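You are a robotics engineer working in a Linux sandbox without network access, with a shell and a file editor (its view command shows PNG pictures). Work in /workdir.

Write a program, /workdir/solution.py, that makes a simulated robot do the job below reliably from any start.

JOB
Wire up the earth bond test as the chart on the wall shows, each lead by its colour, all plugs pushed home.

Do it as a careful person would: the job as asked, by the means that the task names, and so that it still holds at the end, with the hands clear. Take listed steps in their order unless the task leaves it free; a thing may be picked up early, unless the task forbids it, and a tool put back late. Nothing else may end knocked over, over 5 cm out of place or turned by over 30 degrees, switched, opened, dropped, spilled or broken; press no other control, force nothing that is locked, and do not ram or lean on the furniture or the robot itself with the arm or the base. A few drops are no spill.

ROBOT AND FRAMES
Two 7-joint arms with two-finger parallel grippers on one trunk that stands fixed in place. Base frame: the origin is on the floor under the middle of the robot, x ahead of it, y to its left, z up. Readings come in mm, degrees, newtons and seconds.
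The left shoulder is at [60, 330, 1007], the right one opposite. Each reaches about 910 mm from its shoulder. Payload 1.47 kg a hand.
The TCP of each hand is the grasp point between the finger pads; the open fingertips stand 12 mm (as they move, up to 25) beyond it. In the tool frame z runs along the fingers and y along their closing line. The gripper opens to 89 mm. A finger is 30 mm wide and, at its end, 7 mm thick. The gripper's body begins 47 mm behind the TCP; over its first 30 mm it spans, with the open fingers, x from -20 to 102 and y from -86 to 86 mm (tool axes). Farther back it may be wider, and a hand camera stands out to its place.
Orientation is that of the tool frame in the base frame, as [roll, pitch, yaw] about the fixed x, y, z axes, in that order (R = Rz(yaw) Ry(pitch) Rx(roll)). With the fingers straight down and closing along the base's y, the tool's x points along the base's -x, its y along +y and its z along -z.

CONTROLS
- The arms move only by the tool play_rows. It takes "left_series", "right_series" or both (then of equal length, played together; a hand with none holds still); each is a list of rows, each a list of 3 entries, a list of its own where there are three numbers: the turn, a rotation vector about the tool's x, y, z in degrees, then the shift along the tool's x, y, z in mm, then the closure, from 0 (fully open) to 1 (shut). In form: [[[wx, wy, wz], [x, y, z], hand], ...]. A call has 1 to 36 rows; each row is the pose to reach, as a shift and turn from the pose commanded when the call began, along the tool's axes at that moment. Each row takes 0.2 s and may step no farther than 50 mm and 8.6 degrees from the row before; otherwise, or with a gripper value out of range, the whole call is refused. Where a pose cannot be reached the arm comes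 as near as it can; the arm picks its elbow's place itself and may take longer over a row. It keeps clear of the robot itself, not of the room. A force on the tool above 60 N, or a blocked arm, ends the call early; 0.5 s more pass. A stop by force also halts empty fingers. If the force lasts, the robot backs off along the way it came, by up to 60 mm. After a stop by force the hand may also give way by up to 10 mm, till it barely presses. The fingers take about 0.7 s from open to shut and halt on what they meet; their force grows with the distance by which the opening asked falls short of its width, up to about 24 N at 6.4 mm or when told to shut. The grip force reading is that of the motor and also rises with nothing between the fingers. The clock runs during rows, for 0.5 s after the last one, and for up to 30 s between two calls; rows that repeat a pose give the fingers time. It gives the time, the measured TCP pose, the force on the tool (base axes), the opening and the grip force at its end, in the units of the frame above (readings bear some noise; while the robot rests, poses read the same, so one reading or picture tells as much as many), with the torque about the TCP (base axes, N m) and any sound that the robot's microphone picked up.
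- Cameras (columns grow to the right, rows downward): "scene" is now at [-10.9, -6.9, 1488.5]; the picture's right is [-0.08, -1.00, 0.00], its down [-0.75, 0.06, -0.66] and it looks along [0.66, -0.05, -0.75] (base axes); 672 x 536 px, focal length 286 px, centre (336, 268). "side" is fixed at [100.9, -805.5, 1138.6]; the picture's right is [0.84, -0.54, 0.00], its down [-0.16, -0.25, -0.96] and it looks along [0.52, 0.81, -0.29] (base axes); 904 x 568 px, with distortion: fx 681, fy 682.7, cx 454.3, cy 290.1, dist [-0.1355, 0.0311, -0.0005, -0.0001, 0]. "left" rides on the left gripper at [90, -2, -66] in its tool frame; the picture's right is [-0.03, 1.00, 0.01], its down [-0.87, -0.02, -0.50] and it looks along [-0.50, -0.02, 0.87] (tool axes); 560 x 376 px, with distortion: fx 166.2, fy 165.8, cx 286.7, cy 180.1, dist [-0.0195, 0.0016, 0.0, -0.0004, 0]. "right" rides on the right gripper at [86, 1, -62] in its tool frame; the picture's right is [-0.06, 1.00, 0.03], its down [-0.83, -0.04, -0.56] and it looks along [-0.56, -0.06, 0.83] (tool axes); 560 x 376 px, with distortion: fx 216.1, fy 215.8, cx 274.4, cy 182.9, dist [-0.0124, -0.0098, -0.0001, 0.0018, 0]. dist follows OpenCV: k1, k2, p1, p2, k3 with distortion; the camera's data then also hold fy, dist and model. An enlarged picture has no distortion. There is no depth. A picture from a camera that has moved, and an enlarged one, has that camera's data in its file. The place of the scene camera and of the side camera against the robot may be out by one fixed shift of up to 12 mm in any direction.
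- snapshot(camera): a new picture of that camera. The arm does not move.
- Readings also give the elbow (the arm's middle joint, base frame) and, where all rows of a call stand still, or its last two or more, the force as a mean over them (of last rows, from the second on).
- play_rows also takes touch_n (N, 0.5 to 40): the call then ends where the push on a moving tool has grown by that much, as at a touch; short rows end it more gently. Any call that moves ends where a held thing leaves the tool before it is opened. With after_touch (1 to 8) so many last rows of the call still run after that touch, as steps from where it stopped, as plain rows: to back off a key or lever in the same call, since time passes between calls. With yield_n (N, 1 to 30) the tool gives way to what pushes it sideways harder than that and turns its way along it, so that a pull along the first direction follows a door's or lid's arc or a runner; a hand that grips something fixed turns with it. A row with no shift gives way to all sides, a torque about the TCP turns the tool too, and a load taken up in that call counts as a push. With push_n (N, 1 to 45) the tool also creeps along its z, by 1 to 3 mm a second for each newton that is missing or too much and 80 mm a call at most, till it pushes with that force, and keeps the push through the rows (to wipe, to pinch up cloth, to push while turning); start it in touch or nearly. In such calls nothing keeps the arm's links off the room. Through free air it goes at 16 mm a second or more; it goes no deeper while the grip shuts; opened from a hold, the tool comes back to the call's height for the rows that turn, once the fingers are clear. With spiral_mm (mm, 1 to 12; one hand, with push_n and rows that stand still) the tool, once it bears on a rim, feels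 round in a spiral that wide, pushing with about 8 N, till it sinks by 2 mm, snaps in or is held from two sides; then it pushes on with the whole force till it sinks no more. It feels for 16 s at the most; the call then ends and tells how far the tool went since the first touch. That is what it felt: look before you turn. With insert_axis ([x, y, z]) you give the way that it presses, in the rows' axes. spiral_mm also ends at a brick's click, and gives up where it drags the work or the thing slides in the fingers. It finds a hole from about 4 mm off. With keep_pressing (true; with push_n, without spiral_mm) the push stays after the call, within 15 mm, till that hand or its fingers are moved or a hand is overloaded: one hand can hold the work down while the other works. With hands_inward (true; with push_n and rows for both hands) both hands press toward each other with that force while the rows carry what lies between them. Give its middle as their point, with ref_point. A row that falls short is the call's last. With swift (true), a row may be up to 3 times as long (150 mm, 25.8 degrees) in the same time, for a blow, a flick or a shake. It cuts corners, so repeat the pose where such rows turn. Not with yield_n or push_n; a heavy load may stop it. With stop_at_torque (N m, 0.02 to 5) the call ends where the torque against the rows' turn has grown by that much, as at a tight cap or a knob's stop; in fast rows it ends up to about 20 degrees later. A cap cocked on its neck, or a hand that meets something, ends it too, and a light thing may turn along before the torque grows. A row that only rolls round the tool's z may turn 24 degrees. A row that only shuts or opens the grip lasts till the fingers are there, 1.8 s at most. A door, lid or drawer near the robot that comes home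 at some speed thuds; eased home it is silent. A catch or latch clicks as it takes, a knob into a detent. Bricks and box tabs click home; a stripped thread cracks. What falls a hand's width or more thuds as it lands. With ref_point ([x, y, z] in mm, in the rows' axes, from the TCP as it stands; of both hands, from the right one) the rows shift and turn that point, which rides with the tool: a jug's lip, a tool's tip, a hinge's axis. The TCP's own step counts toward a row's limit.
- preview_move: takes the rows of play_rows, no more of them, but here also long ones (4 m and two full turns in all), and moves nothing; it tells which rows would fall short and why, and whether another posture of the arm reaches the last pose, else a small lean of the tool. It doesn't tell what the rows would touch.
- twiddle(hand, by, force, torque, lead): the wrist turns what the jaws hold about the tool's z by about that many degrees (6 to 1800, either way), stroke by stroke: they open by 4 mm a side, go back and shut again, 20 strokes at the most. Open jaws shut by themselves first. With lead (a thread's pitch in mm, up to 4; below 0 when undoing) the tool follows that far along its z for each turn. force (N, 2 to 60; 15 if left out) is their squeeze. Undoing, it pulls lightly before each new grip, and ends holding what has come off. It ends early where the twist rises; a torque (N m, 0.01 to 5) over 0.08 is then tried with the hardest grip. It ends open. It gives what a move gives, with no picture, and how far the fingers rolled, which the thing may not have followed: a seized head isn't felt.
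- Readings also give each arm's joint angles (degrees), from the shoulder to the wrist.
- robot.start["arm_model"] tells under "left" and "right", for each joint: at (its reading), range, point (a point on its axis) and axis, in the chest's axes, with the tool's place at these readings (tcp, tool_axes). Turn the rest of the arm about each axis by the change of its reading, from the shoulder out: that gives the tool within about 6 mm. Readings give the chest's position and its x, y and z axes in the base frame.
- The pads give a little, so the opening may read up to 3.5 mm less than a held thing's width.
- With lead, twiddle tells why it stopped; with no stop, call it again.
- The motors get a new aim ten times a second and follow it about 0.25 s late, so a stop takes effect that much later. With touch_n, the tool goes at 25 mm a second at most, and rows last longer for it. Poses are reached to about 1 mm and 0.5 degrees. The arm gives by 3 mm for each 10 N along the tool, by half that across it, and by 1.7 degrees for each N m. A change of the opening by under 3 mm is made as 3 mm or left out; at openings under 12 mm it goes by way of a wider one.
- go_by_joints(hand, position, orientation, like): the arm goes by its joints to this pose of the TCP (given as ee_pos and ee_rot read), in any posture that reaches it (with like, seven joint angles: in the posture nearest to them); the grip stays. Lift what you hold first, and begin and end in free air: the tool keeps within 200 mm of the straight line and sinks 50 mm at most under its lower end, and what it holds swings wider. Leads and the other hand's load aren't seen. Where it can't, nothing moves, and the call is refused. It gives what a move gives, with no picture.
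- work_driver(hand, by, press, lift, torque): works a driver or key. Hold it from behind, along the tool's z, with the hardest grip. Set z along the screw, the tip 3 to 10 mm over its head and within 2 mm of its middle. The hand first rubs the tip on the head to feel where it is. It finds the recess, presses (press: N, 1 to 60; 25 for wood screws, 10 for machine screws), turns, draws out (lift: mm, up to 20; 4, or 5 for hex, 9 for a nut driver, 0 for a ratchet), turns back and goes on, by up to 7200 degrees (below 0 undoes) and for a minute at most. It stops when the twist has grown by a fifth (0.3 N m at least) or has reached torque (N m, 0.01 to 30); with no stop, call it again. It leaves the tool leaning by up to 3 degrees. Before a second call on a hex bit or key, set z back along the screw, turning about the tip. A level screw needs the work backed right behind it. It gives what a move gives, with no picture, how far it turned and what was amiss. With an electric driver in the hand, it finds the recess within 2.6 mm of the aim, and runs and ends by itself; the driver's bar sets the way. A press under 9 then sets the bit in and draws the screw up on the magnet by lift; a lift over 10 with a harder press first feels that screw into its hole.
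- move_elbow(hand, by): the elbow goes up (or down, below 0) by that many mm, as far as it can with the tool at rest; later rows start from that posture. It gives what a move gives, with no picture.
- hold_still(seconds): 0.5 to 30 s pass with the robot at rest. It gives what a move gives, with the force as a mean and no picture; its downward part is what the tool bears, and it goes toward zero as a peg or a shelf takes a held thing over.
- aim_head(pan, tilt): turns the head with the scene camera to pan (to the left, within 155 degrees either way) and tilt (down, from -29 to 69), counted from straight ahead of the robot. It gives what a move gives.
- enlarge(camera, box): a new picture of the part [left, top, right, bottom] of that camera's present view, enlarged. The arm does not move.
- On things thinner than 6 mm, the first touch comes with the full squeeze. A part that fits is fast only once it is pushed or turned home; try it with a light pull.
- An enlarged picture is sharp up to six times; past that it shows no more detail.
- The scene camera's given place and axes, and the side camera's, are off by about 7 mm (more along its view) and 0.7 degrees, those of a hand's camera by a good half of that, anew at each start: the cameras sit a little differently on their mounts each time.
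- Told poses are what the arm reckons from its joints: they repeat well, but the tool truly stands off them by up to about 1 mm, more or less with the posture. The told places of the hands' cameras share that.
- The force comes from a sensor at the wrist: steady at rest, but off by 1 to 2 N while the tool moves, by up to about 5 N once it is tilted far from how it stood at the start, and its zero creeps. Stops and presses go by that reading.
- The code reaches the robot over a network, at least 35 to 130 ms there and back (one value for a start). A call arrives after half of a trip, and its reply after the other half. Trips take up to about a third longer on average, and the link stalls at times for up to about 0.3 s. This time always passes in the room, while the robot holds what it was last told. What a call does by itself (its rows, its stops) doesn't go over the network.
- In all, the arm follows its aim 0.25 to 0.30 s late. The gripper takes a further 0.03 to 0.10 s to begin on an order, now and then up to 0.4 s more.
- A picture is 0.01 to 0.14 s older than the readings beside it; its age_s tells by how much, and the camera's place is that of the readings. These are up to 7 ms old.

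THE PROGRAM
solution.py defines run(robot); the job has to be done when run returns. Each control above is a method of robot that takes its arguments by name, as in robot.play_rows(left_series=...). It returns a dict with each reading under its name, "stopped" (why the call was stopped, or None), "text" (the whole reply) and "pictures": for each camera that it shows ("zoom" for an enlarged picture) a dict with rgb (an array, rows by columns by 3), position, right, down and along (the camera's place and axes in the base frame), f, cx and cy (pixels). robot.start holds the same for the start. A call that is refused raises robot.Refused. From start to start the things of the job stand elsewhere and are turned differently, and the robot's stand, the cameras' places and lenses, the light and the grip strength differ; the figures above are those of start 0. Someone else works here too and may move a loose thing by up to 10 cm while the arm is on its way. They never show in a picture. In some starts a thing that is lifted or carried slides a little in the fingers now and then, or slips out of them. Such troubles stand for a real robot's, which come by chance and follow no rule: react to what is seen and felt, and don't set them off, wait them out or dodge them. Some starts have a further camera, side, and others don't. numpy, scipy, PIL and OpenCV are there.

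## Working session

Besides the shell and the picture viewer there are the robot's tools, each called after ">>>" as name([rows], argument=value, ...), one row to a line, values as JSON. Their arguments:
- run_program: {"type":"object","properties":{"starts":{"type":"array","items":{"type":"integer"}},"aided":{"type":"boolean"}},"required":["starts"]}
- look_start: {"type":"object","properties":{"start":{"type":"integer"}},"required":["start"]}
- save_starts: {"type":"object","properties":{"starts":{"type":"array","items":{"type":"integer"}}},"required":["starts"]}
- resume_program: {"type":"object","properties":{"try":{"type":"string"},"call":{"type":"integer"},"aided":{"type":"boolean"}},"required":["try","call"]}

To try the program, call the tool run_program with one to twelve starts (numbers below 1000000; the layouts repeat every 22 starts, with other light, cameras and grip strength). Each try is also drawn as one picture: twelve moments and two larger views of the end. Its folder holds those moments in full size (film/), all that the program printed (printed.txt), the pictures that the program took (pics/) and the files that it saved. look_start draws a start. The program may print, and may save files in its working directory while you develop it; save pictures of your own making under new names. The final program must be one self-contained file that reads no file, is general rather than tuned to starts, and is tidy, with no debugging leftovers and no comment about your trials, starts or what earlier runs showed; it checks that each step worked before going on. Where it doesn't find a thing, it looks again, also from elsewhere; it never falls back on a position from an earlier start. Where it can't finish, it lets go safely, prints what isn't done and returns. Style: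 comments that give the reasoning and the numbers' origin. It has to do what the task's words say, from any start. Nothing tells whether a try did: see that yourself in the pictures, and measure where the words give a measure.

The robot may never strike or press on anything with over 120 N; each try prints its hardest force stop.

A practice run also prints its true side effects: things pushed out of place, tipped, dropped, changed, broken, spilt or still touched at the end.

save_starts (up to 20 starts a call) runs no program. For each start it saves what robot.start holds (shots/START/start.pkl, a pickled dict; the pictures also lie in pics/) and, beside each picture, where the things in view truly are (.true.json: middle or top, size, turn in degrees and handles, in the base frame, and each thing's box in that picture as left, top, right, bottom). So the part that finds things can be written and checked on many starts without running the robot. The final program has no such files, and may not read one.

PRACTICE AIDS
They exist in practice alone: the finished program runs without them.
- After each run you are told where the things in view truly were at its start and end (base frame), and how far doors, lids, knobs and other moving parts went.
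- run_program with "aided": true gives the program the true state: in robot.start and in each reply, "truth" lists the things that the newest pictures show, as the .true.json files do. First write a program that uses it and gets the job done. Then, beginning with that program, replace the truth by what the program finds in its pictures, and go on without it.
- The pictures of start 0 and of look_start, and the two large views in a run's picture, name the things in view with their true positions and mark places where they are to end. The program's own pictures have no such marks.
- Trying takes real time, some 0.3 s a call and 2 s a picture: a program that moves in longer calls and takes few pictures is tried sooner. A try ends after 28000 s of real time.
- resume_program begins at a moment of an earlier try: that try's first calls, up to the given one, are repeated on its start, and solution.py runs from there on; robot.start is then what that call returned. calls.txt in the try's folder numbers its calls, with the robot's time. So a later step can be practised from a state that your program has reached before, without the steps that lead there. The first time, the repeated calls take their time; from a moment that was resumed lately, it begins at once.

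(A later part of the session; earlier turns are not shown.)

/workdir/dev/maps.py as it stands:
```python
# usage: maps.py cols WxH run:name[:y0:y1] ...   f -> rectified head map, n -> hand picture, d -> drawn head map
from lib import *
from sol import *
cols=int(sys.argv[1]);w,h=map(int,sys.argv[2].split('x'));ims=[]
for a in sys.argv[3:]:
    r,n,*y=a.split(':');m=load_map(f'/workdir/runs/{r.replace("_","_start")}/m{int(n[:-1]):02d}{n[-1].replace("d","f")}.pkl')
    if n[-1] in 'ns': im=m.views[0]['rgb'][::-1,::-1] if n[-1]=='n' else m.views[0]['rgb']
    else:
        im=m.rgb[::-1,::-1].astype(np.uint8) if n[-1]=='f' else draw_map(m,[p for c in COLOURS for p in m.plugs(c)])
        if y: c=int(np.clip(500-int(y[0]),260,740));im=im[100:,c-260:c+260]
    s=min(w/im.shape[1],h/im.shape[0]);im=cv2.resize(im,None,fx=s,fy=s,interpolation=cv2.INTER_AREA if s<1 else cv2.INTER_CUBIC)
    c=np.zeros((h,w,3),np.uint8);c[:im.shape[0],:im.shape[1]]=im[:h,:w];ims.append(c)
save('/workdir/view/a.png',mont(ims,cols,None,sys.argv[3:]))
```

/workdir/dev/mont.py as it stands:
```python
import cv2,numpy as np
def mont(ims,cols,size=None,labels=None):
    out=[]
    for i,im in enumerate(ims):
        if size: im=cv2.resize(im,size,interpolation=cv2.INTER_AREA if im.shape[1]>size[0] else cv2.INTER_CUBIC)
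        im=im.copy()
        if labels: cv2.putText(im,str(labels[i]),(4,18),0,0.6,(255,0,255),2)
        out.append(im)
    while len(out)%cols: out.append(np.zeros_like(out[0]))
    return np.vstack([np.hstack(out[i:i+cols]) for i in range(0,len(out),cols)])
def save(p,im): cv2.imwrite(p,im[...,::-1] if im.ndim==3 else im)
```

View /workdir/runs/011_start7/film.png

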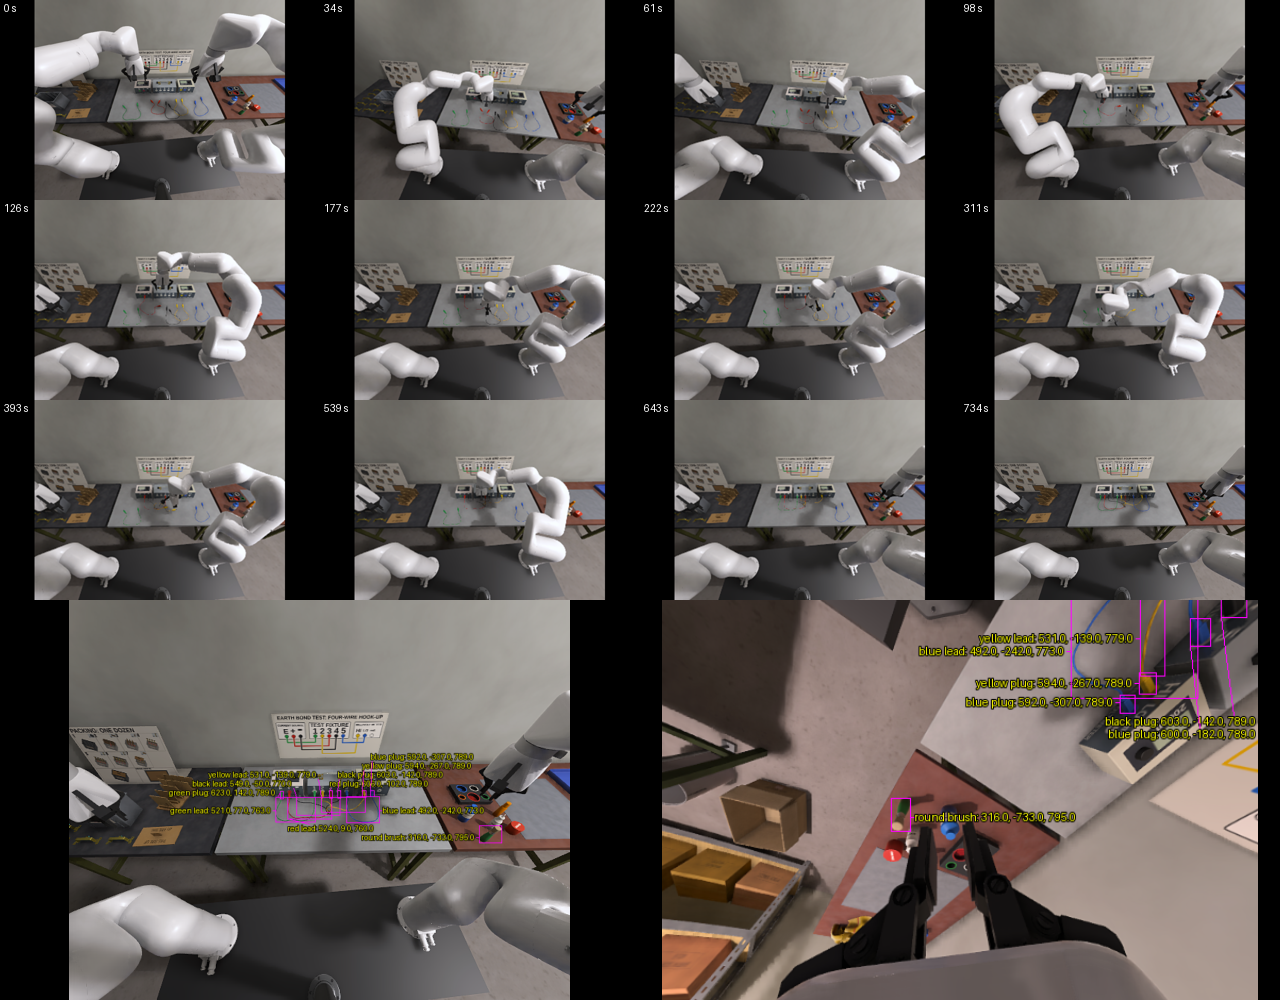

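>>> run_program(starts=[10,11,12,13,14,15,16,17,18,19,20,21], aided=true)

```text
start 10: the program ran to its end; ended at 707 s after 398 calls; force stops 0; side effects: none; picture: runs/012_start10/film.png
truly, at the start (base frame, mm): green lead middle [492.0, 507.0, 744.0]; green plug middle [558.0, 578.0, 747.0], turned -70.0 degrees; green plug middle [604.0, 540.0, 747.0], turned -40.0 degrees; red lead middle [536.0, 392.0, 745.0]; red plug middle [640.0, 445.0, 747.0], turned -101.0 degrees; red plug middle [646.0, 327.0, 747.0], turned -104.0 degrees; black lead middle [558.0, 46.0, 744.0]; black plug middle [633.0, 74.0, 747.0], turned -96.0 degrees; black plug middle [676.0, 57.0, 747.0], turned -76.0 degrees; yellow lead middle [447.0, 103.0, 743.0]; yellow plug middle [560.0, 165.0, 747.0], turned -56.0 degrees; yellow plug middle [534.0, 74.0, 747.0], turned -86.0 degrees; blue lead middle [647.0, -221.0, 744.0]; blue plug middle [732.0, -161.0, 747.0], turned -83.0 degrees; blue plug middle [764.0, -224.0, 747.0], turned -66.0 degrees
truly, at the end (base frame, mm): green lead middle [585.0, 331.0, 760.0]; green plug middle [677.0, 419.0, 784.0], turned -83.0 degrees; green plug middle [697.0, 255.0, 784.0], turned -83.0 degrees; red lead middle [598.0, 259.0, 760.0]; red plug middle [682.0, 379.0, 784.0], turned -83.0 degrees; red plug middle [706.0, 175.0, 784.0], turned -84.0 degrees; black lead middle [614.0, 200.0, 777.0]; black plug middle [710.0, 136.0, 784.0], turned 97.0 degrees; black plug middle [687.0, 339.0, 784.0], turned -83.0 degrees; yellow lead middle [617.0, 102.0, 761.0]; yellow plug middle [701.0, 215.0, 784.0], turned -83.0 degrees; yellow plug middle [725.0, 12.0, 784.0], turned -84.0 degrees; blue lead middle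 [619.0, 23.0, 760.0]; blue plug middle [715.0, 96.0, 784.0], turned -83.0 degrees; blue plug middle [729.0, -28.0, 784.0], turned -83.0 degrees; round brush middle [585.0, -557.0, 795.0], turned -65.0 degrees
seated 10 maps 15

start 11: the program ran to its end; ended at 854 s after 467 calls; force stops 0; side effects: none; picture: runs/012_start11/film.png
truly, at the start (base frame, mm): green lead middle [532.0, 479.0, 741.0]; green plug middle [633.0, 430.0, 744.0], turned -138.0 degrees; green plug middle [587.0, 398.0, 744.0], turned -115.0 degrees; red lead middle [480.0, 259.0, 741.0]; red plug middle [561.0, 279.0, 744.0], turned -108.0 degrees; red plug middle [600.0, 229.0, 744.0], turned -88.0 degrees; black lead middle [547.0, 88.0, 741.0]; black plug middle [656.0, 141.0, 744.0], turned -77.0 degrees; black plug middle [575.0, 155.0, 744.0], turned -59.0 degrees; yellow lead middle [390.0, -50.0, 739.0]; yellow plug middle [464.0, 27.0, 744.0], turned -96.0 degrees; yellow plug middle [523.0, -86.0, 744.0], turned -90.0 degrees; blue lead middle [556.0, -300.0, 741.0]; blue plug middle [642.0, -277.0, 744.0], turned -136.0 degrees; blue plug middle [671.0, -381.0, 744.0], turned -110.0 degrees
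truly, at the end (base frame, mm): green lead middle [578.0, 220.0, 758.0]; green plug middle [683.0, 295.0, 781.0], turned -94.0 degrees; green plug middle [673.0, 130.0, 781.0], turned -94.0 degrees; red lead middle [578.0, 154.0, 755.0]; red plug middle [681.0, 255.0, 781.0], turned -93.0 degrees; red plug middle [668.0, 50.0, 781.0], turned -94.0 degrees; black lead middle [594.0, 103.0, 768.0]; black plug middle [666.0, 10.0, 781.0], turned -132.0 degrees; black plug middle [678.0, 215.0, 781.0], turned -93.0 degrees; yellow lead middle [566.0, -14.0, 756.0]; yellow plug middle [671.0, 90.0, 781.0], turned -93.0 degrees; yellow plug middle [658.0, -115.0, 781.0], turned -94.0 degrees; blue lead middle [554.0, -98.0, 757.0]; blue plug middle [663.0, -30.0, 781.0], turned -94.0 degrees; blue plug middle [655.0, -155.0, 781.0], turned -94.0 degrees; round brush middle [441.0, -542.0, 789.0], turned -112.0 degrees
seated 10 maps 17

start 12: the program ran to its end; ended at 715 s after 418 calls; force stops 0; side effects: none; picture: runs/012_start12/film.png
truly, at the start (base frame, mm): green lead middle [570.0, 324.0, 745.0]; green plug middle [618.0, 399.0, 748.0], turned -89.0 degrees; green plug middle [718.0, 332.0, 748.0], turned -56.0 degrees; red lead middle [459.0, 180.0, 745.0]; red plug middle [569.0, 237.0, 748.0], turned -87.0 degrees; red plug middle [549.0, 176.0, 748.0], turned -51.0 degrees; black lead middle [480.0, -16.0, 746.0]; black plug middle [539.0, 56.0, 748.0], turned -71.0 degrees; black plug middle [593.0, 0.0, 748.0], turned -81.0 degrees; yellow lead middle [485.0, -93.0, 745.0]; yellow plug middle [597.0, -34.0, 748.0], turned -70.0 degrees; yellow plug middle [580.0, -114.0, 748.0], turned -76.0 degrees; blue lead middle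 [484.0, -297.0, 745.0]; blue plug middle [576.0, -233.0, 748.0], turned -57.0 degrees; blue plug middle [588.0, -326.0, 748.0], turned -74.0 degrees
truly, at the end (base frame, mm): green lead middle [551.0, 148.0, 763.0]; green plug middle [649.0, 237.0, 785.0], turned -85.0 degrees; green plug middle [664.0, 73.0, 785.0], turned -85.0 degrees; red lead middle [563.0, 87.0, 760.0]; red plug middle [653.0, 197.0, 785.0], turned -85.0 degrees; red plug middle [667.0, -7.0, 784.0], turned -87.0 degrees; black lead middle [650.0, 39.0, 788.0]; black plug middle [656.0, 157.0, 785.0], turned -83.0 degrees; black plug middle [674.0, -47.0, 785.0], turned -85.0 degrees; yellow lead middle [580.0, -78.0, 759.0]; yellow plug middle [667.0, 33.0, 785.0], turned -85.0 degrees; yellow plug middle [686.0, -171.0, 785.0], turned -85.0 degrees; blue lead middle [585.0, -144.0, 761.0]; blue plug middle [678.0, -87.0, 785.0], turned -85.0 degrees; blue plug middle [689.0, -211.0, 785.0], turned -85.0 degrees; card cover middle [393.0, 748.0, 757.0], turned -83.0 degrees
Trying again: no way was found to take the black plug
Trying again: no way was found to take the black plug
Trying again: the lead is caught
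seated 10 maps 17

start 13: the program ran to its end; ended at 714 s after 425 calls; force stops 0; side effects: none; picture: runs/012_start13/film.png
truly, at the start (base frame, mm): green lead middle [483.0, 325.0, 736.0]; green plug middle [597.0, 365.0, 739.0], turned -99.0 degrees; green plug middle [575.0, 310.0, 739.0], turned -70.0 degrees; red lead middle [452.0, 177.0, 736.0]; red plug middle [490.0, 295.0, 739.0], turned -56.0 degrees; red plug middle [578.0, 195.0, 739.0], turned -45.0 degrees; black lead middle [461.0, 13.0, 735.0]; black plug middle [527.0, 62.0, 739.0], turned -62.0 degrees; black plug middle [590.0, 36.0, 739.0], turned -45.0 degrees; yellow lead middle [452.0, -120.0, 736.0]; yellow plug middle [573.0, -77.0, 739.0], turned -70.0 degrees; yellow plug middle [536.0, -124.0, 739.0], turned -76.0 degrees; blue lead middle [547.0, -226.0, 735.0]; blue plug middle [646.0, -159.0, 739.0], turned -97.0 degrees; blue plug middle [623.0, -204.0, 739.0], turned -58.0 degrees
truly, at the end (base frame, mm): green lead middle [533.0, 176.0, 752.0]; green plug middle [626.0, 275.0, 776.0], turned -84.0 degrees; green plug middle [642.0, 111.0, 776.0], turned -85.0 degrees; red lead middle [542.0, 128.0, 752.0]; red plug middle [630.0, 235.0, 776.0], turned -84.0 degrees; red plug middle [650.0, 31.0, 776.0], turned -85.0 degrees; black lead middle [547.0, 102.0, 751.0]; black plug middle [634.0, 195.0, 776.0], turned -84.0 degrees; black plug middle [654.0, -9.0, 776.0], turned -84.0 degrees; yellow lead middle [560.0, -42.0, 750.0]; yellow plug middle [646.0, 71.0, 776.0], turned -84.0 degrees; yellow plug middle [667.0, -133.0, 776.0], turned -85.0 degrees; blue lead middle [568.0, -143.0, 751.0]; blue plug middle [658.0, -48.0, 776.0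], turned -84.0 degrees; blue plug middle [671.0, -173.0, 776.0], turned -84.0 degrees; round brush middle [479.0, -602.0, 782.0], turned -51.0 degrees
seated 10 maps 16

start 14: the program ran to its end; ended at 884 s after 496 calls; force stops 0; side effects: none; picture: runs/012_start14/film.png
truly, at the start (base frame, mm): green lead middle [527.0, 584.0, 746.0]; green plug middle [643.0, 598.0, 750.0], turned -83.0 degrees; green plug middle [613.0, 533.0, 750.0], turned -109.0 degrees; red lead middle [396.0, 215.0, 747.0]; red plug middle [488.0, 300.0, 750.0], turned -67.0 degrees; red plug middle [495.0, 200.0, 750.0], turned -63.0 degrees; black lead middle [468.0, 219.0, 746.0]; black plug middle [596.0, 223.0, 750.0], turned -91.0 degrees; black plug middle [520.0, 125.0, 750.0], turned -150.0 degrees; yellow lead middle [470.0, -18.0, 746.0]; yellow plug middle [599.0, 64.0, 750.0], turned -57.0 degrees; yellow plug middle [550.0, -92.0, 750.0], turned -105.0 degrees; blue lead middle [596.0, -323.0, 746.0]; blue plug middle [638.0, -230.0, 750.0], turned -53.0 degrees; blue plug middle [716.0, -280.0, 750.0], turned -39.0 degrees
truly, at the end (base frame, mm): green lead middle [514.0, 278.0, 761.0]; green plug middle [605.0, 371.0, 786.0], turned -84.0 degrees; green plug middle [621.0, 207.0, 787.0], turned -85.0 degrees; red lead middle [523.0, 218.0, 763.0]; red plug middle [609.0, 332.0, 786.0], turned -84.0 degrees; red plug middle [629.0, 128.0, 786.0], turned -85.0 degrees; black lead middle [544.0, 162.0, 776.0]; black plug middle [613.0, 292.0, 786.0], turned -84.0 degrees; black plug middle [632.0, 88.0, 787.0], turned 100.0 degrees; yellow lead middle [537.0, 54.0, 762.0]; yellow plug middle [625.0, 167.0, 786.0], turned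 -84.0 degrees; yellow plug middle [644.0, -37.0, 786.0], turned -85.0 degrees; blue lead middle [539.0, -14.0, 762.0]; blue plug middle [636.0, 48.0, 786.0], turned -84.0 degrees; blue plug middle [648.0, -76.0, 787.0], turned -85.0 degrees; round brush middle [517.0, -488.0, 797.0], turned -93.0 degrees
Trying again: the lead is caught
seated 10 maps 19

start 15: the program ran to its end; ended at 656 s after 400 calls; force stops 0; side effects: none; picture: runs/012_start15/film.png
truly, at the start (base frame, mm): green lead middle [406.0, 420.0, 749.0]; green plug middle [516.0, 406.0, 754.0], turned -108.0 degrees; green plug middle [494.0, 374.0, 754.0], turned -104.0 degrees; red lead middle [526.0, 202.0, 750.0]; red plug middle [614.0, 255.0, 754.0], turned -60.0 degrees; red plug middle [632.0, 184.0, 754.0], turned -107.0 degrees; black lead middle [561.0, 17.0, 750.0]; black plug middle [680.0, 31.0, 754.0], turned -96.0 degrees; black plug middle [648.0, -55.0, 754.0], turned -114.0 degrees; yellow lead middle [437.0, -15.0, 749.0]; yellow plug middle [543.0, 28.0, 754.0], turned -77.0 degrees; yellow plug middle [542.0, -66.0, 754.0], turned -95.0 degrees; blue lead middle [603.0, -271.0, 750.0]; blue plug middle [679.0, -202.0, 754.0], turned -73.0 degrees; blue plug middle [733.0, -290.0, 754.0], turned -88.0 degrees
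truly, at the end (base frame, mm): green lead middle [586.0, 244.0, 766.0]; green plug middle [680.0, 334.0, 791.0], turned -86.0 degrees; green plug middle [692.0, 170.0, 790.0], turned -86.0 degrees; red lead middle [597.0, 182.0, 764.0]; red plug middle [683.0, 294.0, 790.0], turned -86.0 degrees; red plug middle [698.0, 90.0, 791.0], turned -86.0 degrees; black lead middle [596.0, 138.0, 765.0]; black plug middle [686.0, 254.0, 791.0], turned -86.0 degrees; black plug middle [701.0, 50.0, 790.0], turned -86.0 degrees; yellow lead middle [605.0, 19.0, 766.0]; yellow plug middle [695.0, 130.0, 791.0], turned -86.0 degrees; yellow plug middle [709.0, -75.0, 790.0], turned -86.0 degrees; blue lead middle [606.0, -57.0, 766.0]; blue plug middle [703.0, 10.0, 790.0], turned -86.0 degrees; blue plug middle [712.0, -115.0, 791.0], turned -86.0 degrees; round brush middle [509.0, -595.0, 803.0], turned -76.0 degrees
seated 10 maps 14

start 16: the program ran to its end; ended at 870 s after 508 calls; force stops 0; side effects: none; picture: runs/012_start16/film.png
truly, at the start (base frame, mm): green lead middle [586.0, 442.0, 733.0]; green plug middle [694.0, 520.0, 737.0], turned -73.0 degrees; green plug middle [684.0, 413.0, 737.0], turned -56.0 degrees; red lead middle [444.0, 263.0, 733.0]; red plug middle [532.0, 243.0, 737.0], turned -114.0 degrees; red plug middle [550.0, 225.0, 737.0], turned -97.0 degrees; black lead middle [467.0, -12.0, 733.0]; black plug middle [587.0, 40.0, 737.0], turned -70.0 degrees; black plug middle [554.0, -22.0, 737.0], turned -83.0 degrees; yellow lead middle [474.0, -178.0, 733.0]; yellow plug middle [581.0, -144.0, 737.0], turned -75.0 degrees; yellow plug middle [578.0, -242.0, 737.0], turned -109.0 degrees; blue lead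 middle [431.0, -163.0, 735.0]; blue plug middle [460.0, -174.0, 737.0], turned 174.0 degrees; blue plug middle [513.0, -292.0, 737.0], turned -166.0 degrees
truly, at the end (base frame, mm): green lead middle [532.0, 234.0, 750.0]; green plug middle [638.0, 301.0, 774.0], turned -93.0 degrees; green plug middle [629.0, 137.0, 774.0], turned -93.0 degrees; red lead middle [536.0, 166.0, 748.0]; red plug middle [636.0, 262.0, 774.0], turned -93.0 degrees; red plug middle [625.0, 57.0, 774.0], turned -93.0 degrees; black lead middle [531.0, 125.0, 748.0]; black plug middle [634.0, 221.0, 774.0], turned -93.0 degrees; black plug middle [623.0, 17.0, 774.0], turned -93.0 degrees; yellow lead middle [524.0, -5.0, 757.0]; yellow plug middle [627.0, 97.0, 774.0], turned -93.0 degrees; yellow plug middle [616.0, -108.0, 774.0], turned -93.0 degrees; blue lead middle [534.0, -89.0, 754.0]; blue plug middle [613.0, -148.0, 774.0], turned -94.0 degrees; blue plug middle [621.0, -23.0, 774.0], turned -93.0 degrees; round brush middle [354.0, -631.0, 783.0], turned -59.0 degrees
seated 10 maps 20

start 17: the program ran to its end; ended at 1168 s after 740 calls; force stops 0; side effects: none; picture: runs/012_start17/film.png
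truly, at the start (base frame, mm): green lead middle [390.0, 363.0, 735.0]; green plug middle [447.0, 409.0, 738.0], turned -79.0 degrees; green plug middle [533.0, 379.0, 738.0], turned -86.0 degrees; red lead middle [476.0, 299.0, 734.0]; red plug middle [591.0, 236.0, 738.0], turned -101.0 degrees; red plug middle [527.0, 282.0, 738.0], turned -92.0 degrees; black lead middle [460.0, 148.0, 734.0]; black plug middle [549.0, 198.0, 738.0], turned -80.0 degrees; black plug middle [580.0, 97.0, 738.0], turned -104.0 degrees; yellow lead middle [405.0, -18.0, 735.0]; yellow plug middle [497.0, 57.0, 738.0], turned -42.0 degrees; yellow plug middle [510.0, -38.0, 738.0], turned -87.0 degrees; blue lead middle [561.0, -225.0, 734.0]; blue plug middle [638.0, -165.0, 738.0], turned -83.0 degrees; blue plug middle [685.0, -228.0, 738.0], turned -84.0 degrees
truly, at the end (base frame, mm): green lead middle [526.0, 285.0, 755.0]; green plug middle [595.0, 381.0, 774.0], turned -85.0 degrees; green plug middle [610.0, 217.0, 774.0], turned -85.0 degrees; red lead middle [550.0, 229.0, 762.0]; red plug middle [598.0, 341.0, 774.0], turned 96.0 degrees; red plug middle [617.0, 137.0, 775.0], turned -85.0 degrees; black lead middle [514.0, 201.0, 748.0]; black plug middle [602.0, 301.0, 774.0], turned -85.0 degrees; black plug middle [620.0, 97.0, 774.0], turned -85.0 degrees; yellow lead middle [526.0, 68.0, 750.0]; yellow plug middle [613.0, 176.0, 774.0], turned -84.0 degrees; yellow plug middle [631.0, -27.0, 774.0], turned -85.0 degrees; blue lead middle [526.0, -13.0, 750.0]; blue plug middle [624.0, 57.0, 774.0], turned -85.0 degrees; blue plug middle [635.0, -67.0, 774.0], turned -85.0 degrees; round brush middle [460.0, -543.0, 782.0], turned -28.0 degrees
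Trying again: the pin didn't find the hole
Trying again: the plug didn't go in
Trying again: the plug didn't go in
Trying again: the lead is caught
Trying again: the pin didn't find the hole
Trying again: the pin didn't find the hole
Trying again: the pin didn't find the hole
Trying again: the fingers shut to 16.7 mm
Trying again: the fingers shut to 16.7 mm
seated 10 maps 25

start 18: the program ran to its end; ended at 558 s after 391 calls; force stops 0; side effects: none; picture: runs/012_start18/film.png
truly, at the start (base frame, mm): green lead middle [426.0, 327.0, 740.0]; green plug middle [504.0, 390.0, 743.0], turned -41.0 degrees; green plug middle [528.0, 342.0, 743.0], turned -69.0 degrees; red lead middle [484.0, 264.0, 739.0]; red plug middle [568.0, 197.0, 743.0], turned -138.0 degrees; red plug middle [541.0, 183.0, 743.0], turned -124.0 degrees; black lead middle [431.0, 59.0, 739.0]; black plug middle [510.0, 151.0, 743.0], turned -44.0 degrees; black plug middle [520.0, 91.0, 743.0], turned -46.0 degrees; yellow lead middle [419.0, -142.0, 739.0]; yellow plug middle [478.0, -39.0, 743.0], turned -34.0 degrees; yellow plug middle [518.0, -110.0, 743.0], turned -44.0 degrees; blue lead middle [475.0, -245.0, 739.0]; blue plug middle [613.0, -266.0, 743.0], turned -119.0 degrees; blue plug middle [497.0, -346.0, 743.0], turned -137.0 degrees
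truly, at the end (base frame, mm): green lead middle [500.0, 211.0, 754.0]; green plug middle [599.0, 295.0, 779.0], turned -90.0 degrees; green plug middle [599.0, 130.0, 779.0], turned -90.0 degrees; red lead middle [516.0, 124.0, 750.0]; red plug middle [637.0, 174.0, 743.0], turned -80.0 degrees; red plug middle [600.0, 50.0, 780.0], turned -90.0 degrees; black lead middle [502.0, 111.0, 754.0]; black plug middle [599.0, 215.0, 780.0], turned -90.0 degrees; black plug middle [600.0, 10.0, 779.0], turned -90.0 degrees; yellow lead middle [503.0, -9.0, 755.0]; yellow plug middle [600.0, 90.0, 780.0], turned -90.0 degrees; yellow plug middle [600.0, -115.0, 779.0], turned -90.0 degrees; blue lead middle [502.0, -94.0, 755.0]; blue plug middle [600.0, -30.0, 780.0], turned -90.0 degrees; blue plug middle [600.0, -155.0, 779.0], turned -90.0 degrees; round brush middle [453.0, -609.0, 793.0], turned -53.0 degrees
Trying again: no loose plug was found
Trying again: no loose plug was found
Trying again: no loose plug was found
Trying again: no loose plug was found
Trying again: no loose plug was found
Trying again: no loose plug was found
Trying again: no loose plug was found
Trying again: no loose plug was found
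Trying again: no loose plug was found
Trying again: no loose plug was found
Trying again: no loose plug was found
Trying again: no loose plug was found
Trying again: no loose plug was found
Trying again: no loose plug was found
Trying again: no loose plug was found
Trying again: no loose plug was found
Trying again: no loose plug was found
Trying again: no loose plug was found
Trying again: no loose plug was found
Trying again: no loose plug was found
Trying again: no loose plug was found
Trying again: no loose plug was found
Trying again: no loose plug was found
Trying again: no loose plug was found
Trying again: no loose plug was found
Trying again: no loose plug was found
Trying again: no loose plug was found
Trying again: no loose plug was found
Trying again: no loose plug was found
Trying again: no loose plug was found
seated 9 maps 40

start 19: the program ran to its end; ended at 621 s after 376 calls; force stops 0; side effects: none; picture: runs/012_start19/film.png
truly, at the start (base frame, mm): green lead middle [567.0, 294.0, 747.0]; green plug middle [626.0, 361.0, 751.0], turned -52.0 degrees; green plug middle [682.0, 338.0, 751.0], turned -61.0 degrees; red lead middle [421.0, 198.0, 747.0]; red plug middle [529.0, 219.0, 751.0], turned -100.0 degrees; red plug middle [512.0, 109.0, 751.0], turned -129.0 degrees; black lead middle [442.0, 23.0, 747.0]; black plug middle [506.0, 57.0, 751.0], turned -136.0 degrees; black plug middle [564.0, -8.0, 751.0], turned -83.0 degrees; yellow lead middle [408.0, -105.0, 747.0]; yellow plug middle [539.0, -145.0, 751.0], turned -112.0 degrees; yellow plug middle [442.0, -194.0, 751.0], turned -136.0 degrees; blue lead middle [434.0, -335.0, 747.0]; blue plug middle [517.0, -329.0, 751.0], turned -146.0 degrees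; blue plug middle [517.0, -458.0, 751.0], turned -141.0 degrees
truly, at the end (base frame, mm): green lead middle [497.0, 106.0, 764.0]; green plug middle [603.0, 175.0, 788.0], turned -94.0 degrees; green plug middle [591.0, 10.0, 788.0], turned -94.0 degrees; red lead middle [497.0, 25.0, 764.0]; red plug middle [600.0, 135.0, 788.0], turned -94.0 degrees; red plug middle [585.0, -70.0, 788.0], turned -94.0 degrees; black lead middle [497.0, 15.0, 763.0]; black plug middle [597.0, 95.0, 788.0], turned -94.0 degrees; black plug middle [582.0, -109.0, 788.0], turned -95.0 degrees; yellow lead middle [484.0, -124.0, 763.0]; yellow plug middle [588.0, -30.0, 788.0], turned -94.0 degrees; yellow plug middle [574.0, -234.0, 788.0], turned -94.0 degrees; blue lead middle [472.0, -215.0, 764.0]; blue plug middle [580.0, -149.0, 788.0], turned -94.0 degrees; blue plug middle [571.0, -274.0, 788.0], turned -94.0 degrees; cleaner bottle middle [450.0, -653.0, 800.0], turned -93.0 degrees
seated 10 maps 13

start 20: the program ran to its end; ended at 668 s after 394 calls; force stops 0; side effects: none; picture: runs/012_start20/film.png
truly, at the start (base frame, mm): green lead middle [405.0, 313.0, 737.0]; green plug middle [454.0, 435.0, 741.0], turned -50.0 degrees; green plug middle [526.0, 322.0, 741.0], turned -49.0 degrees; red lead middle [372.0, 160.0, 740.0]; red plug middle [492.0, 156.0, 742.0], turned -74.0 degrees; red plug middle [450.0, 172.0, 741.0], turned -82.0 degrees; black lead middle [427.0, 98.0, 738.0]; black plug middle [552.0, 60.0, 741.0], turned -120.0 degrees; black plug middle [511.0, 58.0, 741.0], turned -106.0 degrees; yellow lead middle [385.0, -7.0, 737.0]; yellow plug middle [512.0, 15.0, 741.0], turned -82.0 degrees; yellow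 plug middle [456.0, -47.0, 741.0], turned -88.0 degrees; blue lead middle [345.0, -239.0, 736.0]; blue plug middle [464.0, -158.0, 741.0], turned -57.0 degrees; blue plug middle [422.0, -267.0, 741.0], turned -82.0 degrees
truly, at the end (base frame, mm): green lead middle [501.0, 266.0, 755.0]; green plug middle [600.0, 342.0, 778.0], turned -88.0 degrees; green plug middle [606.0, 178.0, 778.0], turned -88.0 degrees; red lead middle [526.0, 203.0, 768.0]; red plug middle [608.0, 98.0, 778.0], turned -89.0 degrees; red plug middle [602.0, 302.0, 778.0], turned -88.0 degrees; black lead middle [503.0, 165.0, 758.0]; black plug middle [609.0, 58.0, 778.0], turned 92.0 degrees; black plug middle [603.0, 262.0, 778.0], turned 69.0 degrees; yellow lead middle [515.0, 31.0, 756.0]; yellow plug middle [607.0, 137.0, 778.0], turned -88.0 degrees; yellow plug middle [613.0, -67.0, 778.0], turned -88.0 degrees; blue lead middle [512.0, -49.0, 754.0]; blue plug middle [611.0, 18.0, 778.0], turned -88.0 degrees; blue plug middle [615.0, -107.0, 778.0], turned -88.0 degrees; round brush middle [438.0, -498.0, 787.0], turned -145.0 degrees
seated 10 maps 15

start 21: the program ran to its end; ended at 720 s after 422 calls; force stops 0; side effects: none; picture: runs/012_start21/film.png
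truly, at the start (base frame, mm): green lead middle [510.0, 316.0, 751.0]; green plug middle [575.0, 391.0, 754.0], turned -87.0 degrees; green plug middle [648.0, 298.0, 754.0], turned -80.0 degrees; red lead middle [443.0, 49.0, 751.0]; red plug middle [557.0, 133.0, 754.0], turned -71.0 degrees; red plug middle [530.0, 37.0, 754.0], turned -47.0 degrees; black lead middle [435.0, -118.0, 751.0]; black plug middle [499.0, -31.0, 754.0], turned -51.0 degrees; black plug middle [534.0, -74.0, 754.0], turned -51.0 degrees; yellow lead middle [454.0, -193.0, 753.0]; yellow plug middle [560.0, -186.0, 754.0], turned -113.0 degrees; yellow plug middle [550.0, -215.0, 754.0], turned -81.0 degrees; blue lead middle [525.0, -435.0, 751.0]; blue plug middle [629.0, -476.0, 754.0], turned -128.0 degrees; blue plug middle [605.0, -483.0, 754.0], turned -111.0 degrees
truly, at the end (base frame, mm): green lead middle [512.0, 79.0, 767.0]; green plug middle [613.0, 162.0, 791.0], turned -88.0 degrees; green plug middle [617.0, -3.0, 791.0], turned -89.0 degrees; red lead middle [517.0, 18.0, 766.0]; red plug middle [614.0, 122.0, 791.0], turned -88.0 degrees; red plug middle [619.0, -83.0, 791.0], turned -89.0 degrees; black lead middle [519.0, -22.0, 768.0]; black plug middle [615.0, 82.0, 791.0], turned -88.0 degrees; black plug middle [620.0, -123.0, 791.0], turned -89.0 degrees; yellow lead middle [522.0, -148.0, 768.0]; yellow plug middle [618.0, -43.0, 791.0], turned -88.0 degrees; yellow plug middle [623.0, -248.0, 791.0], turned -89.0 degrees; blue lead middle [516.0, -236.0, 767.0]; blue plug middle [615.0, -164.0, 792.0], turned -86.0 degrees; blue plug middle [624.0, -288.0, 791.0], turned -88.0 degrees; round brush middle [465.0, -724.0, 798.0], turned -33.0 degrees
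seated 10 maps 14
```

```bash
cd /workdir && python3 dev/brief.py 012 130
```

```text
10: 1Y 2Y 3R 4R 5Km100 6K^m60 7G 8G 9K 10Km60 11K(0,2.5)15N 12B 13Bm12 14B(0,2.5)11N <END -0.2 0.4 0.1 0.0 0.4 -0.5 -0.3 -0.1 -0.3 -0.8>
11: 1R 2R 3Km60 4K(0,2.5)37N 5K^m90(h-3.0) 6Km4 <go_by_joints ['heard: thud']> 7K 8Y 9Y 10Bm60 11Gm20 12B(0,0)31N 13B 14Gm20 15G 16G <END -0.3 -0.1 0.2 -0.1 -0.4 0.4 0.4 0.1 -0.1 -0.4>
12: 1Y(0,2.5)8N 2Y 3K 4K <TROUBLE no way was found to take the black plug> 5K <TROUBLE no way was found to take the black plug> 6Rm80 7R(0,0)42N!nosnap <seats? 5O:1.25> <FINISH (5, 'red')>(0,0)44N!nosnap 9R 10Km12 <TROUBLE the lead is caught> 11Gm120 12G(0,2.5)9N 13G 14B <seats? 6O:0.65> 15B <seats? 6O:0.61> 16K <END -0.4 0.1 0.1 -3.9 -0.4 -0.5 -0.4 0.6 -0.0 -0.0>
13: 1K 2K 3Y 4Y 5Bm60 6B 7B 8Rm60 9R 10Rm80 11Rm60 12R(0,2.5)23N 13G 14Gm24 15G <END 0.1 -0.2 0.1 -0.2 0.2 -0.2 -0.2 0.4 -0.1 0.4>
14: 1R 2R 3Km60 4K 5Km100 6Km110 <TROUBLE the lead is caught> 7K 8Ym60 9Y 10Y 11B 12Bm60 13B 14Gm20 15Gm20 16Gm60 17G(0,2.5)33N 18G <END 0.6 0.3 0.7 0.4 0.8 -0.5 0.3 -1.0 -0.5 -0.9>
15: 1R 2R 3Km60 4K(0,2.5)34N 5K 6Y 7Ym60 <seats? 2S:1.03> 8Y 9B <seats? 2S:1.03> 10Bm60 <seats? 2S:1.05> 11B <seats? 2S:1.04> 12G(0,2.5)22N <seats? 2S:1.01> 13G(0,2.5)11N <seats? 2S:1.05> <END -0.8 -0.3 -0.6 0.1 -0.4 0.2 -0.1 -0.5 -0.6 -0.3>
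16: 1Rm70 2R 3R 4Km60 5Km100 6K 7K(0,2.5)9N 8Gm4 9G 10G(0,2.5)6N 11B(0,2.5)6N 12B(0,2.5)7N 13Ym130 14Y 15Ym4 16Y^m70 17Y^m12 18Y(0,5)32N!nosnap <seats? 8O:1.25> <FINISH (8, 'yellow')> <END -0.1 -0.4 -0.0 -0.2 0.1 -0.1 -0.3 -0.5 0.0 -1.4>
17: 1K 2K 3Y(0,2.5)16N 4Y 5G 6G 7Rm60 8R 9R(-2.5,0)1N!nosnap <TROUBLE the pin didn't find the hole> 10R^m4(h3.8) 11R(h3.8)(0,0)42N!nosnap <TROUBLE the plug didn't go in> 12R(h4.2)(0,0)29N!nosnap <TROUBLE the plug didn't go in> 13B 14Bm60 15B 16Rm120(h1.5) <TROUBLE the lead is caught> 17R(h4.8)(-2.5,0)1N!nosnap <TROUBLE the pin didn't find the hole> 18R(h3.8)(-2.5,0)1N!nosnap <TROUBLE the pin didn't find the hole> 19Rm4 20R(h5.7)(-2.5,0)6N!nosnap <TROUBLE the pin didn't find the hole> 21R <TROUBLE the fingers shut to 16.7 mm> 22Rm60 23R <TROUBLE the fingers shut to 16.7 mm> 24R <play_rows ['left hand out of reach, approached as far as the arm can: row 1 (row 1: joint 1, 3, 7 at its end (1 is at the shoulder> <play_rows ['left hand out of reach, approached as far as the arm can: row 1 (row 1: joint 1, 3, 7 at its end (1 is at the shoulder>(0,2.5)24N <seats? 2S:0.93> <END -0.1 0.3 -0.7 0.2 -0.2 -0.4 -0.4 -0.4 0.0 0.0>
18: 1K 2K 3Y 4Y 5G(h1.4)(0,2.5)18N 6G 7R 8Bm60 9B 10B <TROUBLE no loose plug was found> <TROUBLE no loose plug was found> <TROUBLE no loose plug was found> <TROUBLE no loose plug was found> <TROUBLE no loose plug was found> <TROUBLE no loose plug was found> <TROUBLE no loose plug was found> <TROUBLE no loose plug was found> <TROUBLE no loose plug was found> <TROUBLE no loose plug was found> <TROUBLE no loose plug was found> <TROUBLE no loose plug was found> <TROUBLE no loose plug was found> <TROUBLE no loose plug was found> <TROUBLE no loose plug was found> <TROUBLE no loose plug was found> <TROUBLE no loose plug was found> <TROUBLE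 no loose plug was found> <TROUBLE no loose plug was found> <TROUBLE no loose plug was found> <TROUBLE no loose plug was found> <TROUBLE no loose plug was found> <TROUBLE no loose plug was found> <TROUBLE no loose plug was found> <TROUBLE no loose plug was found> <TROUBLE no loose plug was found> <TROUBLE no loose plug was found> <TROUBLE no loose plug was found> <TROUBLE no loose plug was found> <TROUBLE no loose plug was found> <END -0.1 -0.6 MISSING 0.2 -0.3 0.1 0.3 -0.3 -0.0 -0.4>
19: 1R 2R 3Km60 4K 5Km4 6K 7Y 8Y 9B 10B 11G 12G <END 0.2 -0.1 0.1 -0.4 -0.1 -0.7 -0.3 0.1 0.2 -0.0>
20: 1Rm12 2R 3R 4G 5G 6Km4 7K(h2.4)(0,2.5)28N 8Ym4 9K 10Ym60 11Y 12Y 13B 14B <END 0.1 0.7 0.8 0.1 0.5 -0.2 0.4 -0.2 0.5 0.4>
21: 1K 2K(0,2.5)17N 3R 4R 5Y 6Y(0,2.5)18N 7G 8G 9Bm60 10Bm60 11B(0,2.5)44N!nosnap <seats? 7O:1.25> <FINISH (7, 'blue')>(0,0)42N!nosnap 13B <END 0.4 0.3 0.4 0.3 0.4 0.3 0.3 0.2 -5.7 0.2>
```

```bash
cd /workdir && sed -n '/#4 /,/#11 /p' runs/012_start12/log.txt | cut -c1-330; echo; sed -n '/#10 /,$p' runs/012_start21/log.txt | cut -c1-330; echo;  sed -n '/#18 /,$p' runs/012_start16/log.txt | cut -c1-330
```

```text
[137 215s] #4 black [-37.  22. -37.] -8 -> 6 | gre 0.56 0.51 red 0.60 0.60 bla 0.55 blu 0.56 0.56
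[137 215s] TROUBLE no way was found to take the black plug
[139 215s] #5 black [-36.  22. -37.] -8 -> 6 | gre 0.57 0.52 red 0.60 0.59 bla 0.56 blu 0.56 0.56
[139 215s] TROUBLE no way was found to take the black plug
[141 215s] #6 red [-120.  192.  -37.] 39 -> 5 | gre 0.56 0.51 red 0.60 0.60 bla 0.56 blu 0.56 0.56
[144 226s]   seen lying True err [-0.1 -1.   0.5] 1 tilt 90 20:2.9 24:3.0 12:2.7 4:1.7 60:1.8 70:0.1 80:0.0 90:0.0 100:0.0 110:0.0 120:0.0 130:0.0 140:0.0 150:0.0 160:0.0 170:0.0 180:0.0
[144 226s]   plan left MOVE to [-157.  114.   51.] back 80 lean 8 yaw 47 14
[150 237s]   picked h 0.7 gap 1.7 inhand [-65.3  -4.2  31.7] tilt 90
[152 242s]   carried gap 1.7 inhand [-22.9  41.5  77.1] tilt 44 [-0.1  0.   0.2]
[159 253s] #7 red [-118.  180.  -37.] 53 -> 5 | gre 0.56 0.50 red 0.60 0.57 bla 0.56 blu 0.56 0.56
[162 259s]   seen lying True err [0.4 0.1 0.5] -0 tilt 90 20:2.4 24:1.4 12:2.8 4:2.8 60:2.8 70:2.9 80:2.9 90:2.5 100:1.4 110:0.0 120:0.0 130:0.0 140:0.0 150:0.0 160:0.0 170:0.0 180:0.0
[162 259s]   plan left PLUG back 24 lean 8 yaw 53 5
[168 270s]   picked h 0.5 gap 12.0 inhand [-11.1  -0.3  24.2] tilt 90
[170 281s]   carried gap 12.0 inhand [-11.    0.1  24.2] tilt 90 [-0.3  0.7 -0.1]
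[190 306s]   ins (0, 0) -18.5/-0 -5.7/4 -4.5/7 -2.9/9 -2.6/14 -2.2/18 -1.8/22 -1.4/26 -1.0/29 3.2/26 3.5/30 5.4/31 7.0/33 7.3/37 7.6/42 7.0/-1 6.9/-7 6.2/-0 true [-2.6 -0.3 -0.6]
[196 314s]   seats? 5O:1.25
[196 314s] FINISH (5, 'red')
[211 337s]   ins (0, 0) -0.5/11 -0.5/15 -0.3/19 -0.4/25 -0.0/28 1.6/30 2.2/34 2.3/38 2.5/44 1.8/-0 true [-2.6 -0.3  1.4]
[217 345s] #9 red [-89. 240. -37.] 51 -> 1 | gre 0.56 0.50 red 0.59 bla 0.60 blu 0.56 0.56
[220 351s]   seen lying True err [-0.2 -0.4  0.5] 0 tilt 90 20:0.0 24:0.0 12:0.0 4:0.2 60:0.0 70:0.0 80:0.0 90:0.0 100:0.0 110:0.0 120:0.0 130:0.0 140:0.0 150:0.0 160:0.0 170:0.0 180:0.0 190:0.0
[220 351s]   plan left PLUG back 20 lean 8 yaw 51 5
[226 363s]   picked h 0.6 gap 12.0 inhand [-6.2 -0.1 23.1] tilt 90
[228 369s]   carried gap 12.0 inhand [-5.7  0.2 23.3] tilt 90 [-0.4  0.  -0.3]
[239 384s]   ins (0, 0) -19.1/-0 -6.7/4 -4.4/6 -3.6/9 -2.0/13 -0.2/13 1.7/14* 1.8/24 2.0/0 true [ 0.4 -0.8  0.4]
[245 391s] #10 black [ -60. -109.  -37.] -115 -> 6 | gre 0.56 0.50 bla 0.59 blu 0.57 0.56
[248 397s]   seen lying True err [ 0.  -0.2  0.5] -0 tilt 90 20:0.0 24:0.0 12:0.0 4:0.0 60:0.0 70:0.0 80:0.0 90:1.9 100:2.5
[248 397s]   plan right MOVE to [-212.   34.   51.] back 12 lean 8 yaw 66 155
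[254 413s]   picked h 0.7 gap 12.0 inhand [-0.9  0.6 22.5] tilt 90
[260 432s] TROUBLE the lead is caught
[263 437s] #11 green [ 62. 333. -37.] 33 -> 3 | gre 0.56 0.52 bla 0.36 blu 0.56 0.56

[316 520s] #10 blue [ -98. -412.  -37.] 15 -> 7 | blu 0.53 0.50
[319 531s]   seen lying True err [1.5 1.3 0.5] -0 tilt 87 20:0.3 24:0.0 12:1.1 4:1.8 60:0.0 70:0.0 80:0.0 90:0.0 100:0.0 110:0.0 120:0.0 130:0.0 140:0.0 150:0.0 160:0.6 170:0.6 180:0.4 190:0.0
[319 531s]   plan right MOVE to [-156. -339.   51.] back 60 lean 8 yaw 2 -11
[325 549s]   picked h 0.3 gap 2.8 inhand [-47.4   4.8  28.3] tilt 86
[327 556s]   carried gap 2.8 inhand [-45.1   3.   32.2] tilt 78 [ 0.2 -0.3 -0.5]
[334 565s] #11 blue [-108. -350.  -37.] -2 -> 7 | blu 0.52 0.50
[337 574s]   seen lying True err [1.1 2.  0.5] 0 tilt 87 20:0.0 24:0.0 12:0.0 4:0.0 60:0.0 70:0.0 80:0.0 90:0.0 100:0.0 110:0.0 120:0.0 130:0.0 140:0.0 150:0.0 160:0.0 170:1.8 180:2.3 190:2.4
[337 574s]   plan right PLUG back 20 lean 8 yaw -4 2
[343 589s]   picked h 0.2 gap 12.0 inhand [-8.5  0.3 23.3] tilt 87
[346 605s]   carried gap 12.0 inhand [-8.2  1.2 22.8] tilt 87 [ 0.3 -0.3 -0.1]
[365 628s]   ins (0, 2.5) -19.1/0 -15.2/0 -18.3/0 -19.2/-1 -8.6/-5 -8.6/2 -8.3/6 -7.7/10 -7.0/17 -7.0/23 -7.0/28 -7.0/35 -6.9/38 -6.6/44 -7.4/-5 -8.2/-7 -8.2/-3 true [-7.5  0.4  1.1]
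[371 636s]   seats? 7O:1.25
[371 636s] FINISH (7, 'blue')
[387 658s]   ins (0, 0) 0.6/8 1.2/12 1.9/15 2.2/19 2.2/24 2.3/31 3.7/33 5.2/34 5.7/37 6.8/42 5.2/2 true [-6.5  0.4  1.1]
[393 665s] #13 blue [ -47. -376.  -37.] -74 -> 9 | blu 0.55
[396 674s]   seen lying True err [-1.7  1.9 -0.5] -1 tilt 90 20:0.0 24:0.0 12:0.0 4:0.0 60:0.0 70:0.0 80:0.0 90:0.0 100:0.0 110:0.0 120:0.0 130:0.0 140:0.0 150:0.0 160:0.0 170:0.0 180:0.0 190:0.0
[396 674s]   plan right PLUG back 20 lean 8 yaw -73 2
[402 688s]   picked h -0.4 gap 12.0 inhand [-4.2  0.5 21.9] tilt 90
[405 699s]   carried gap 12.0 inhand [-4.5  0.7 23. ] tilt 90 [ 0.3 -0.2 -0.3]
[416 713s]   ins (0, 0) -19.6/0 -8.9/8 -5.2/6 -4.4/11 -4.1/16 -3.3/20 1.1/15* 1.1/26 1.1/-3 true [-0.7  1.3  0.1]
[422 720s] END 0.4 0.3 0.4 0.3 0.4 0.3 0.3 0.2 -5.7 0.2

[448 787s] #18 yellow [ -86. -147.  -37.] -31 -> 8 | yel 0.40
[451 792s]   seen lying True err [-1.9 -0.9  3. ] 3 tilt 73 20:0.5 24:0.9 12:0.0 4:0.0 60:3.0 70:3.0 80:2.9 90:2.8 100:2.7 110:2.7 120:2.2 130:1.1 140:0.0 150:0.0 160:0.0 170:0.0 180:0.0
[451 792s]   plan right PLUG back 20 lean 8 yaw -26 -3
[457 802s]   picked h 0.7 gap 12.1 inhand [-7.3 -1.  21. ] tilt 73
[459 808s]   carried gap 12.1 inhand [-7.3 -0.7 20.6] tilt 74 [0.  0.4 0. ]
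[486 842s]   ins (0, 5) -19.0/0 -12.8/-0 -18.6/0 -19.0/0 -13.0/1 -18.6/0 -18.7/-1 -12.8/1 -19.3/-0 -18.1/0 -9.1/1 -9.1/6 -9.1/10 -9.1/15 -9.1/22 -9.0/25 -8.6/28 -7.1/31 -5.5/31 -1.5/27 -1.2/32 5.2/24 5.1/-5 5.0/-9 5.0/-5 true [-8.4 -0.5  1.7]
[492 849s]   seats? 8O:1.25
[492 849s] FINISH (8, 'yellow')
[502 863s]   ins (0, 0) 2.5/4 3.8/8 6.8/6* 7.6/12 7.4/-1 true [-0.4 -0.1 -0.3]
[508 870s] END -0.1 -0.4 -0.0 -0.2 0.1 -0.1 -0.3 -0.5 0.0 -1.4
```

```bash
cd /workdir/dev && python3 maps.py 3 520x390 012_12:4f:60 012_12:7f:60 012_12:8f:60 012_21:11f:-100 012_21:12f:-100 012_18:8f:100 && cat lib.py
```

```text
import json,cv2,pickle,numpy as np,sys,glob
sys.path.insert(0,'/workdir/dev')
from mont import *
np.set_printoptions(precision=2,suppress=True,linewidth=180)
def load(p):
    p=p[:-4] if p.endswith('.png') else p
    d=json.load(open(p+'.json'))
    for k in ('position','right','down','along','dist'):
        if k in d: d[k]=np.array(d[k],float)
    d['rgb']=cv2.imread(p+'.png')[...,::-1].copy()
    return d
def ray(p,u,v):
    d=p['right']*(u-p['cx'])/p['f']+p['down']*(v-p['cy'])/p.get('fy',p['f'])+p['along']
    return d/np.linalg.norm(d)
def tri(obs):
    A=np.zeros((3,3));b=np.zeros(3)
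    for o,d in obs:
        M=np.eye(3)-np.outer(d,d);A+=M;b+=M@o
    x=np.linalg.solve(A,b)
    return x,[np.linalg.norm(np.cross(x-o,d)) for o,d in obs]
def true_plugs(things):
    out=[]
    for t in things:
        if 'plug' in t['name']:
            a=np.radians(t['yaw']+90);out.append((t['name'].split()[0],np.array(t['centre'])+13*np.array([np.cos(a),np.sin(a),0]),t['yaw']+90))
    return out
def start_truth(s):
    th={}
    for f in glob.glob(f'/workdir/shots/{s}/pics/*.true.json'):
        for t in json.load(open(f))['things']: th[(t['name'],tuple(t['centre']))]=t
    return true_plugs(th.values())
CC={'green':(0,170,0),'red':(255,0,0),'black':(0,0,0),'yellow':(240,200,0),'blue':(0,80,255)}
def draw_map(m,plugs=()):
    from sol import apply,PLUG_PARTS
    im=np.where(m.known[...,None],235,170)*np.ones(3)
    for c,k in m.masks.items(): im=im*(1-k[...,None])+k[...,None]*np.array(CC[c])
    im=im.astype(np.uint8).copy()
    for p in plugs:
        for part in PLUG_PARTS[:2]:
            cv2.polylines(im,[cv2.convexHull(np.round(m.cells(apply(p.frame,part))[:,::-1]).astype(np.int32))],True,(255,0,255),1)
        cv2.polylines(im,[np.round(m.cells(np.vstack([apply(p.frame,[14,0,0]),p.course]))[:,::-1]).astype(np.int32)],False,(0,255,255),1)
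    return im[::-1,::-1].copy()
def load_map(f):
    import sol
    vs,a,seated,truth=pickle.load(open(f,'rb'))
    for v in vs: v['rgb']=cv2.imdecode(v['rgb'],1)
    m=sol.BenchMap([sol.View(v) for v in vs],*a);m.views=vs;m.row=a[0];m.truth=truth;m.seated_d=seated
    return m
```

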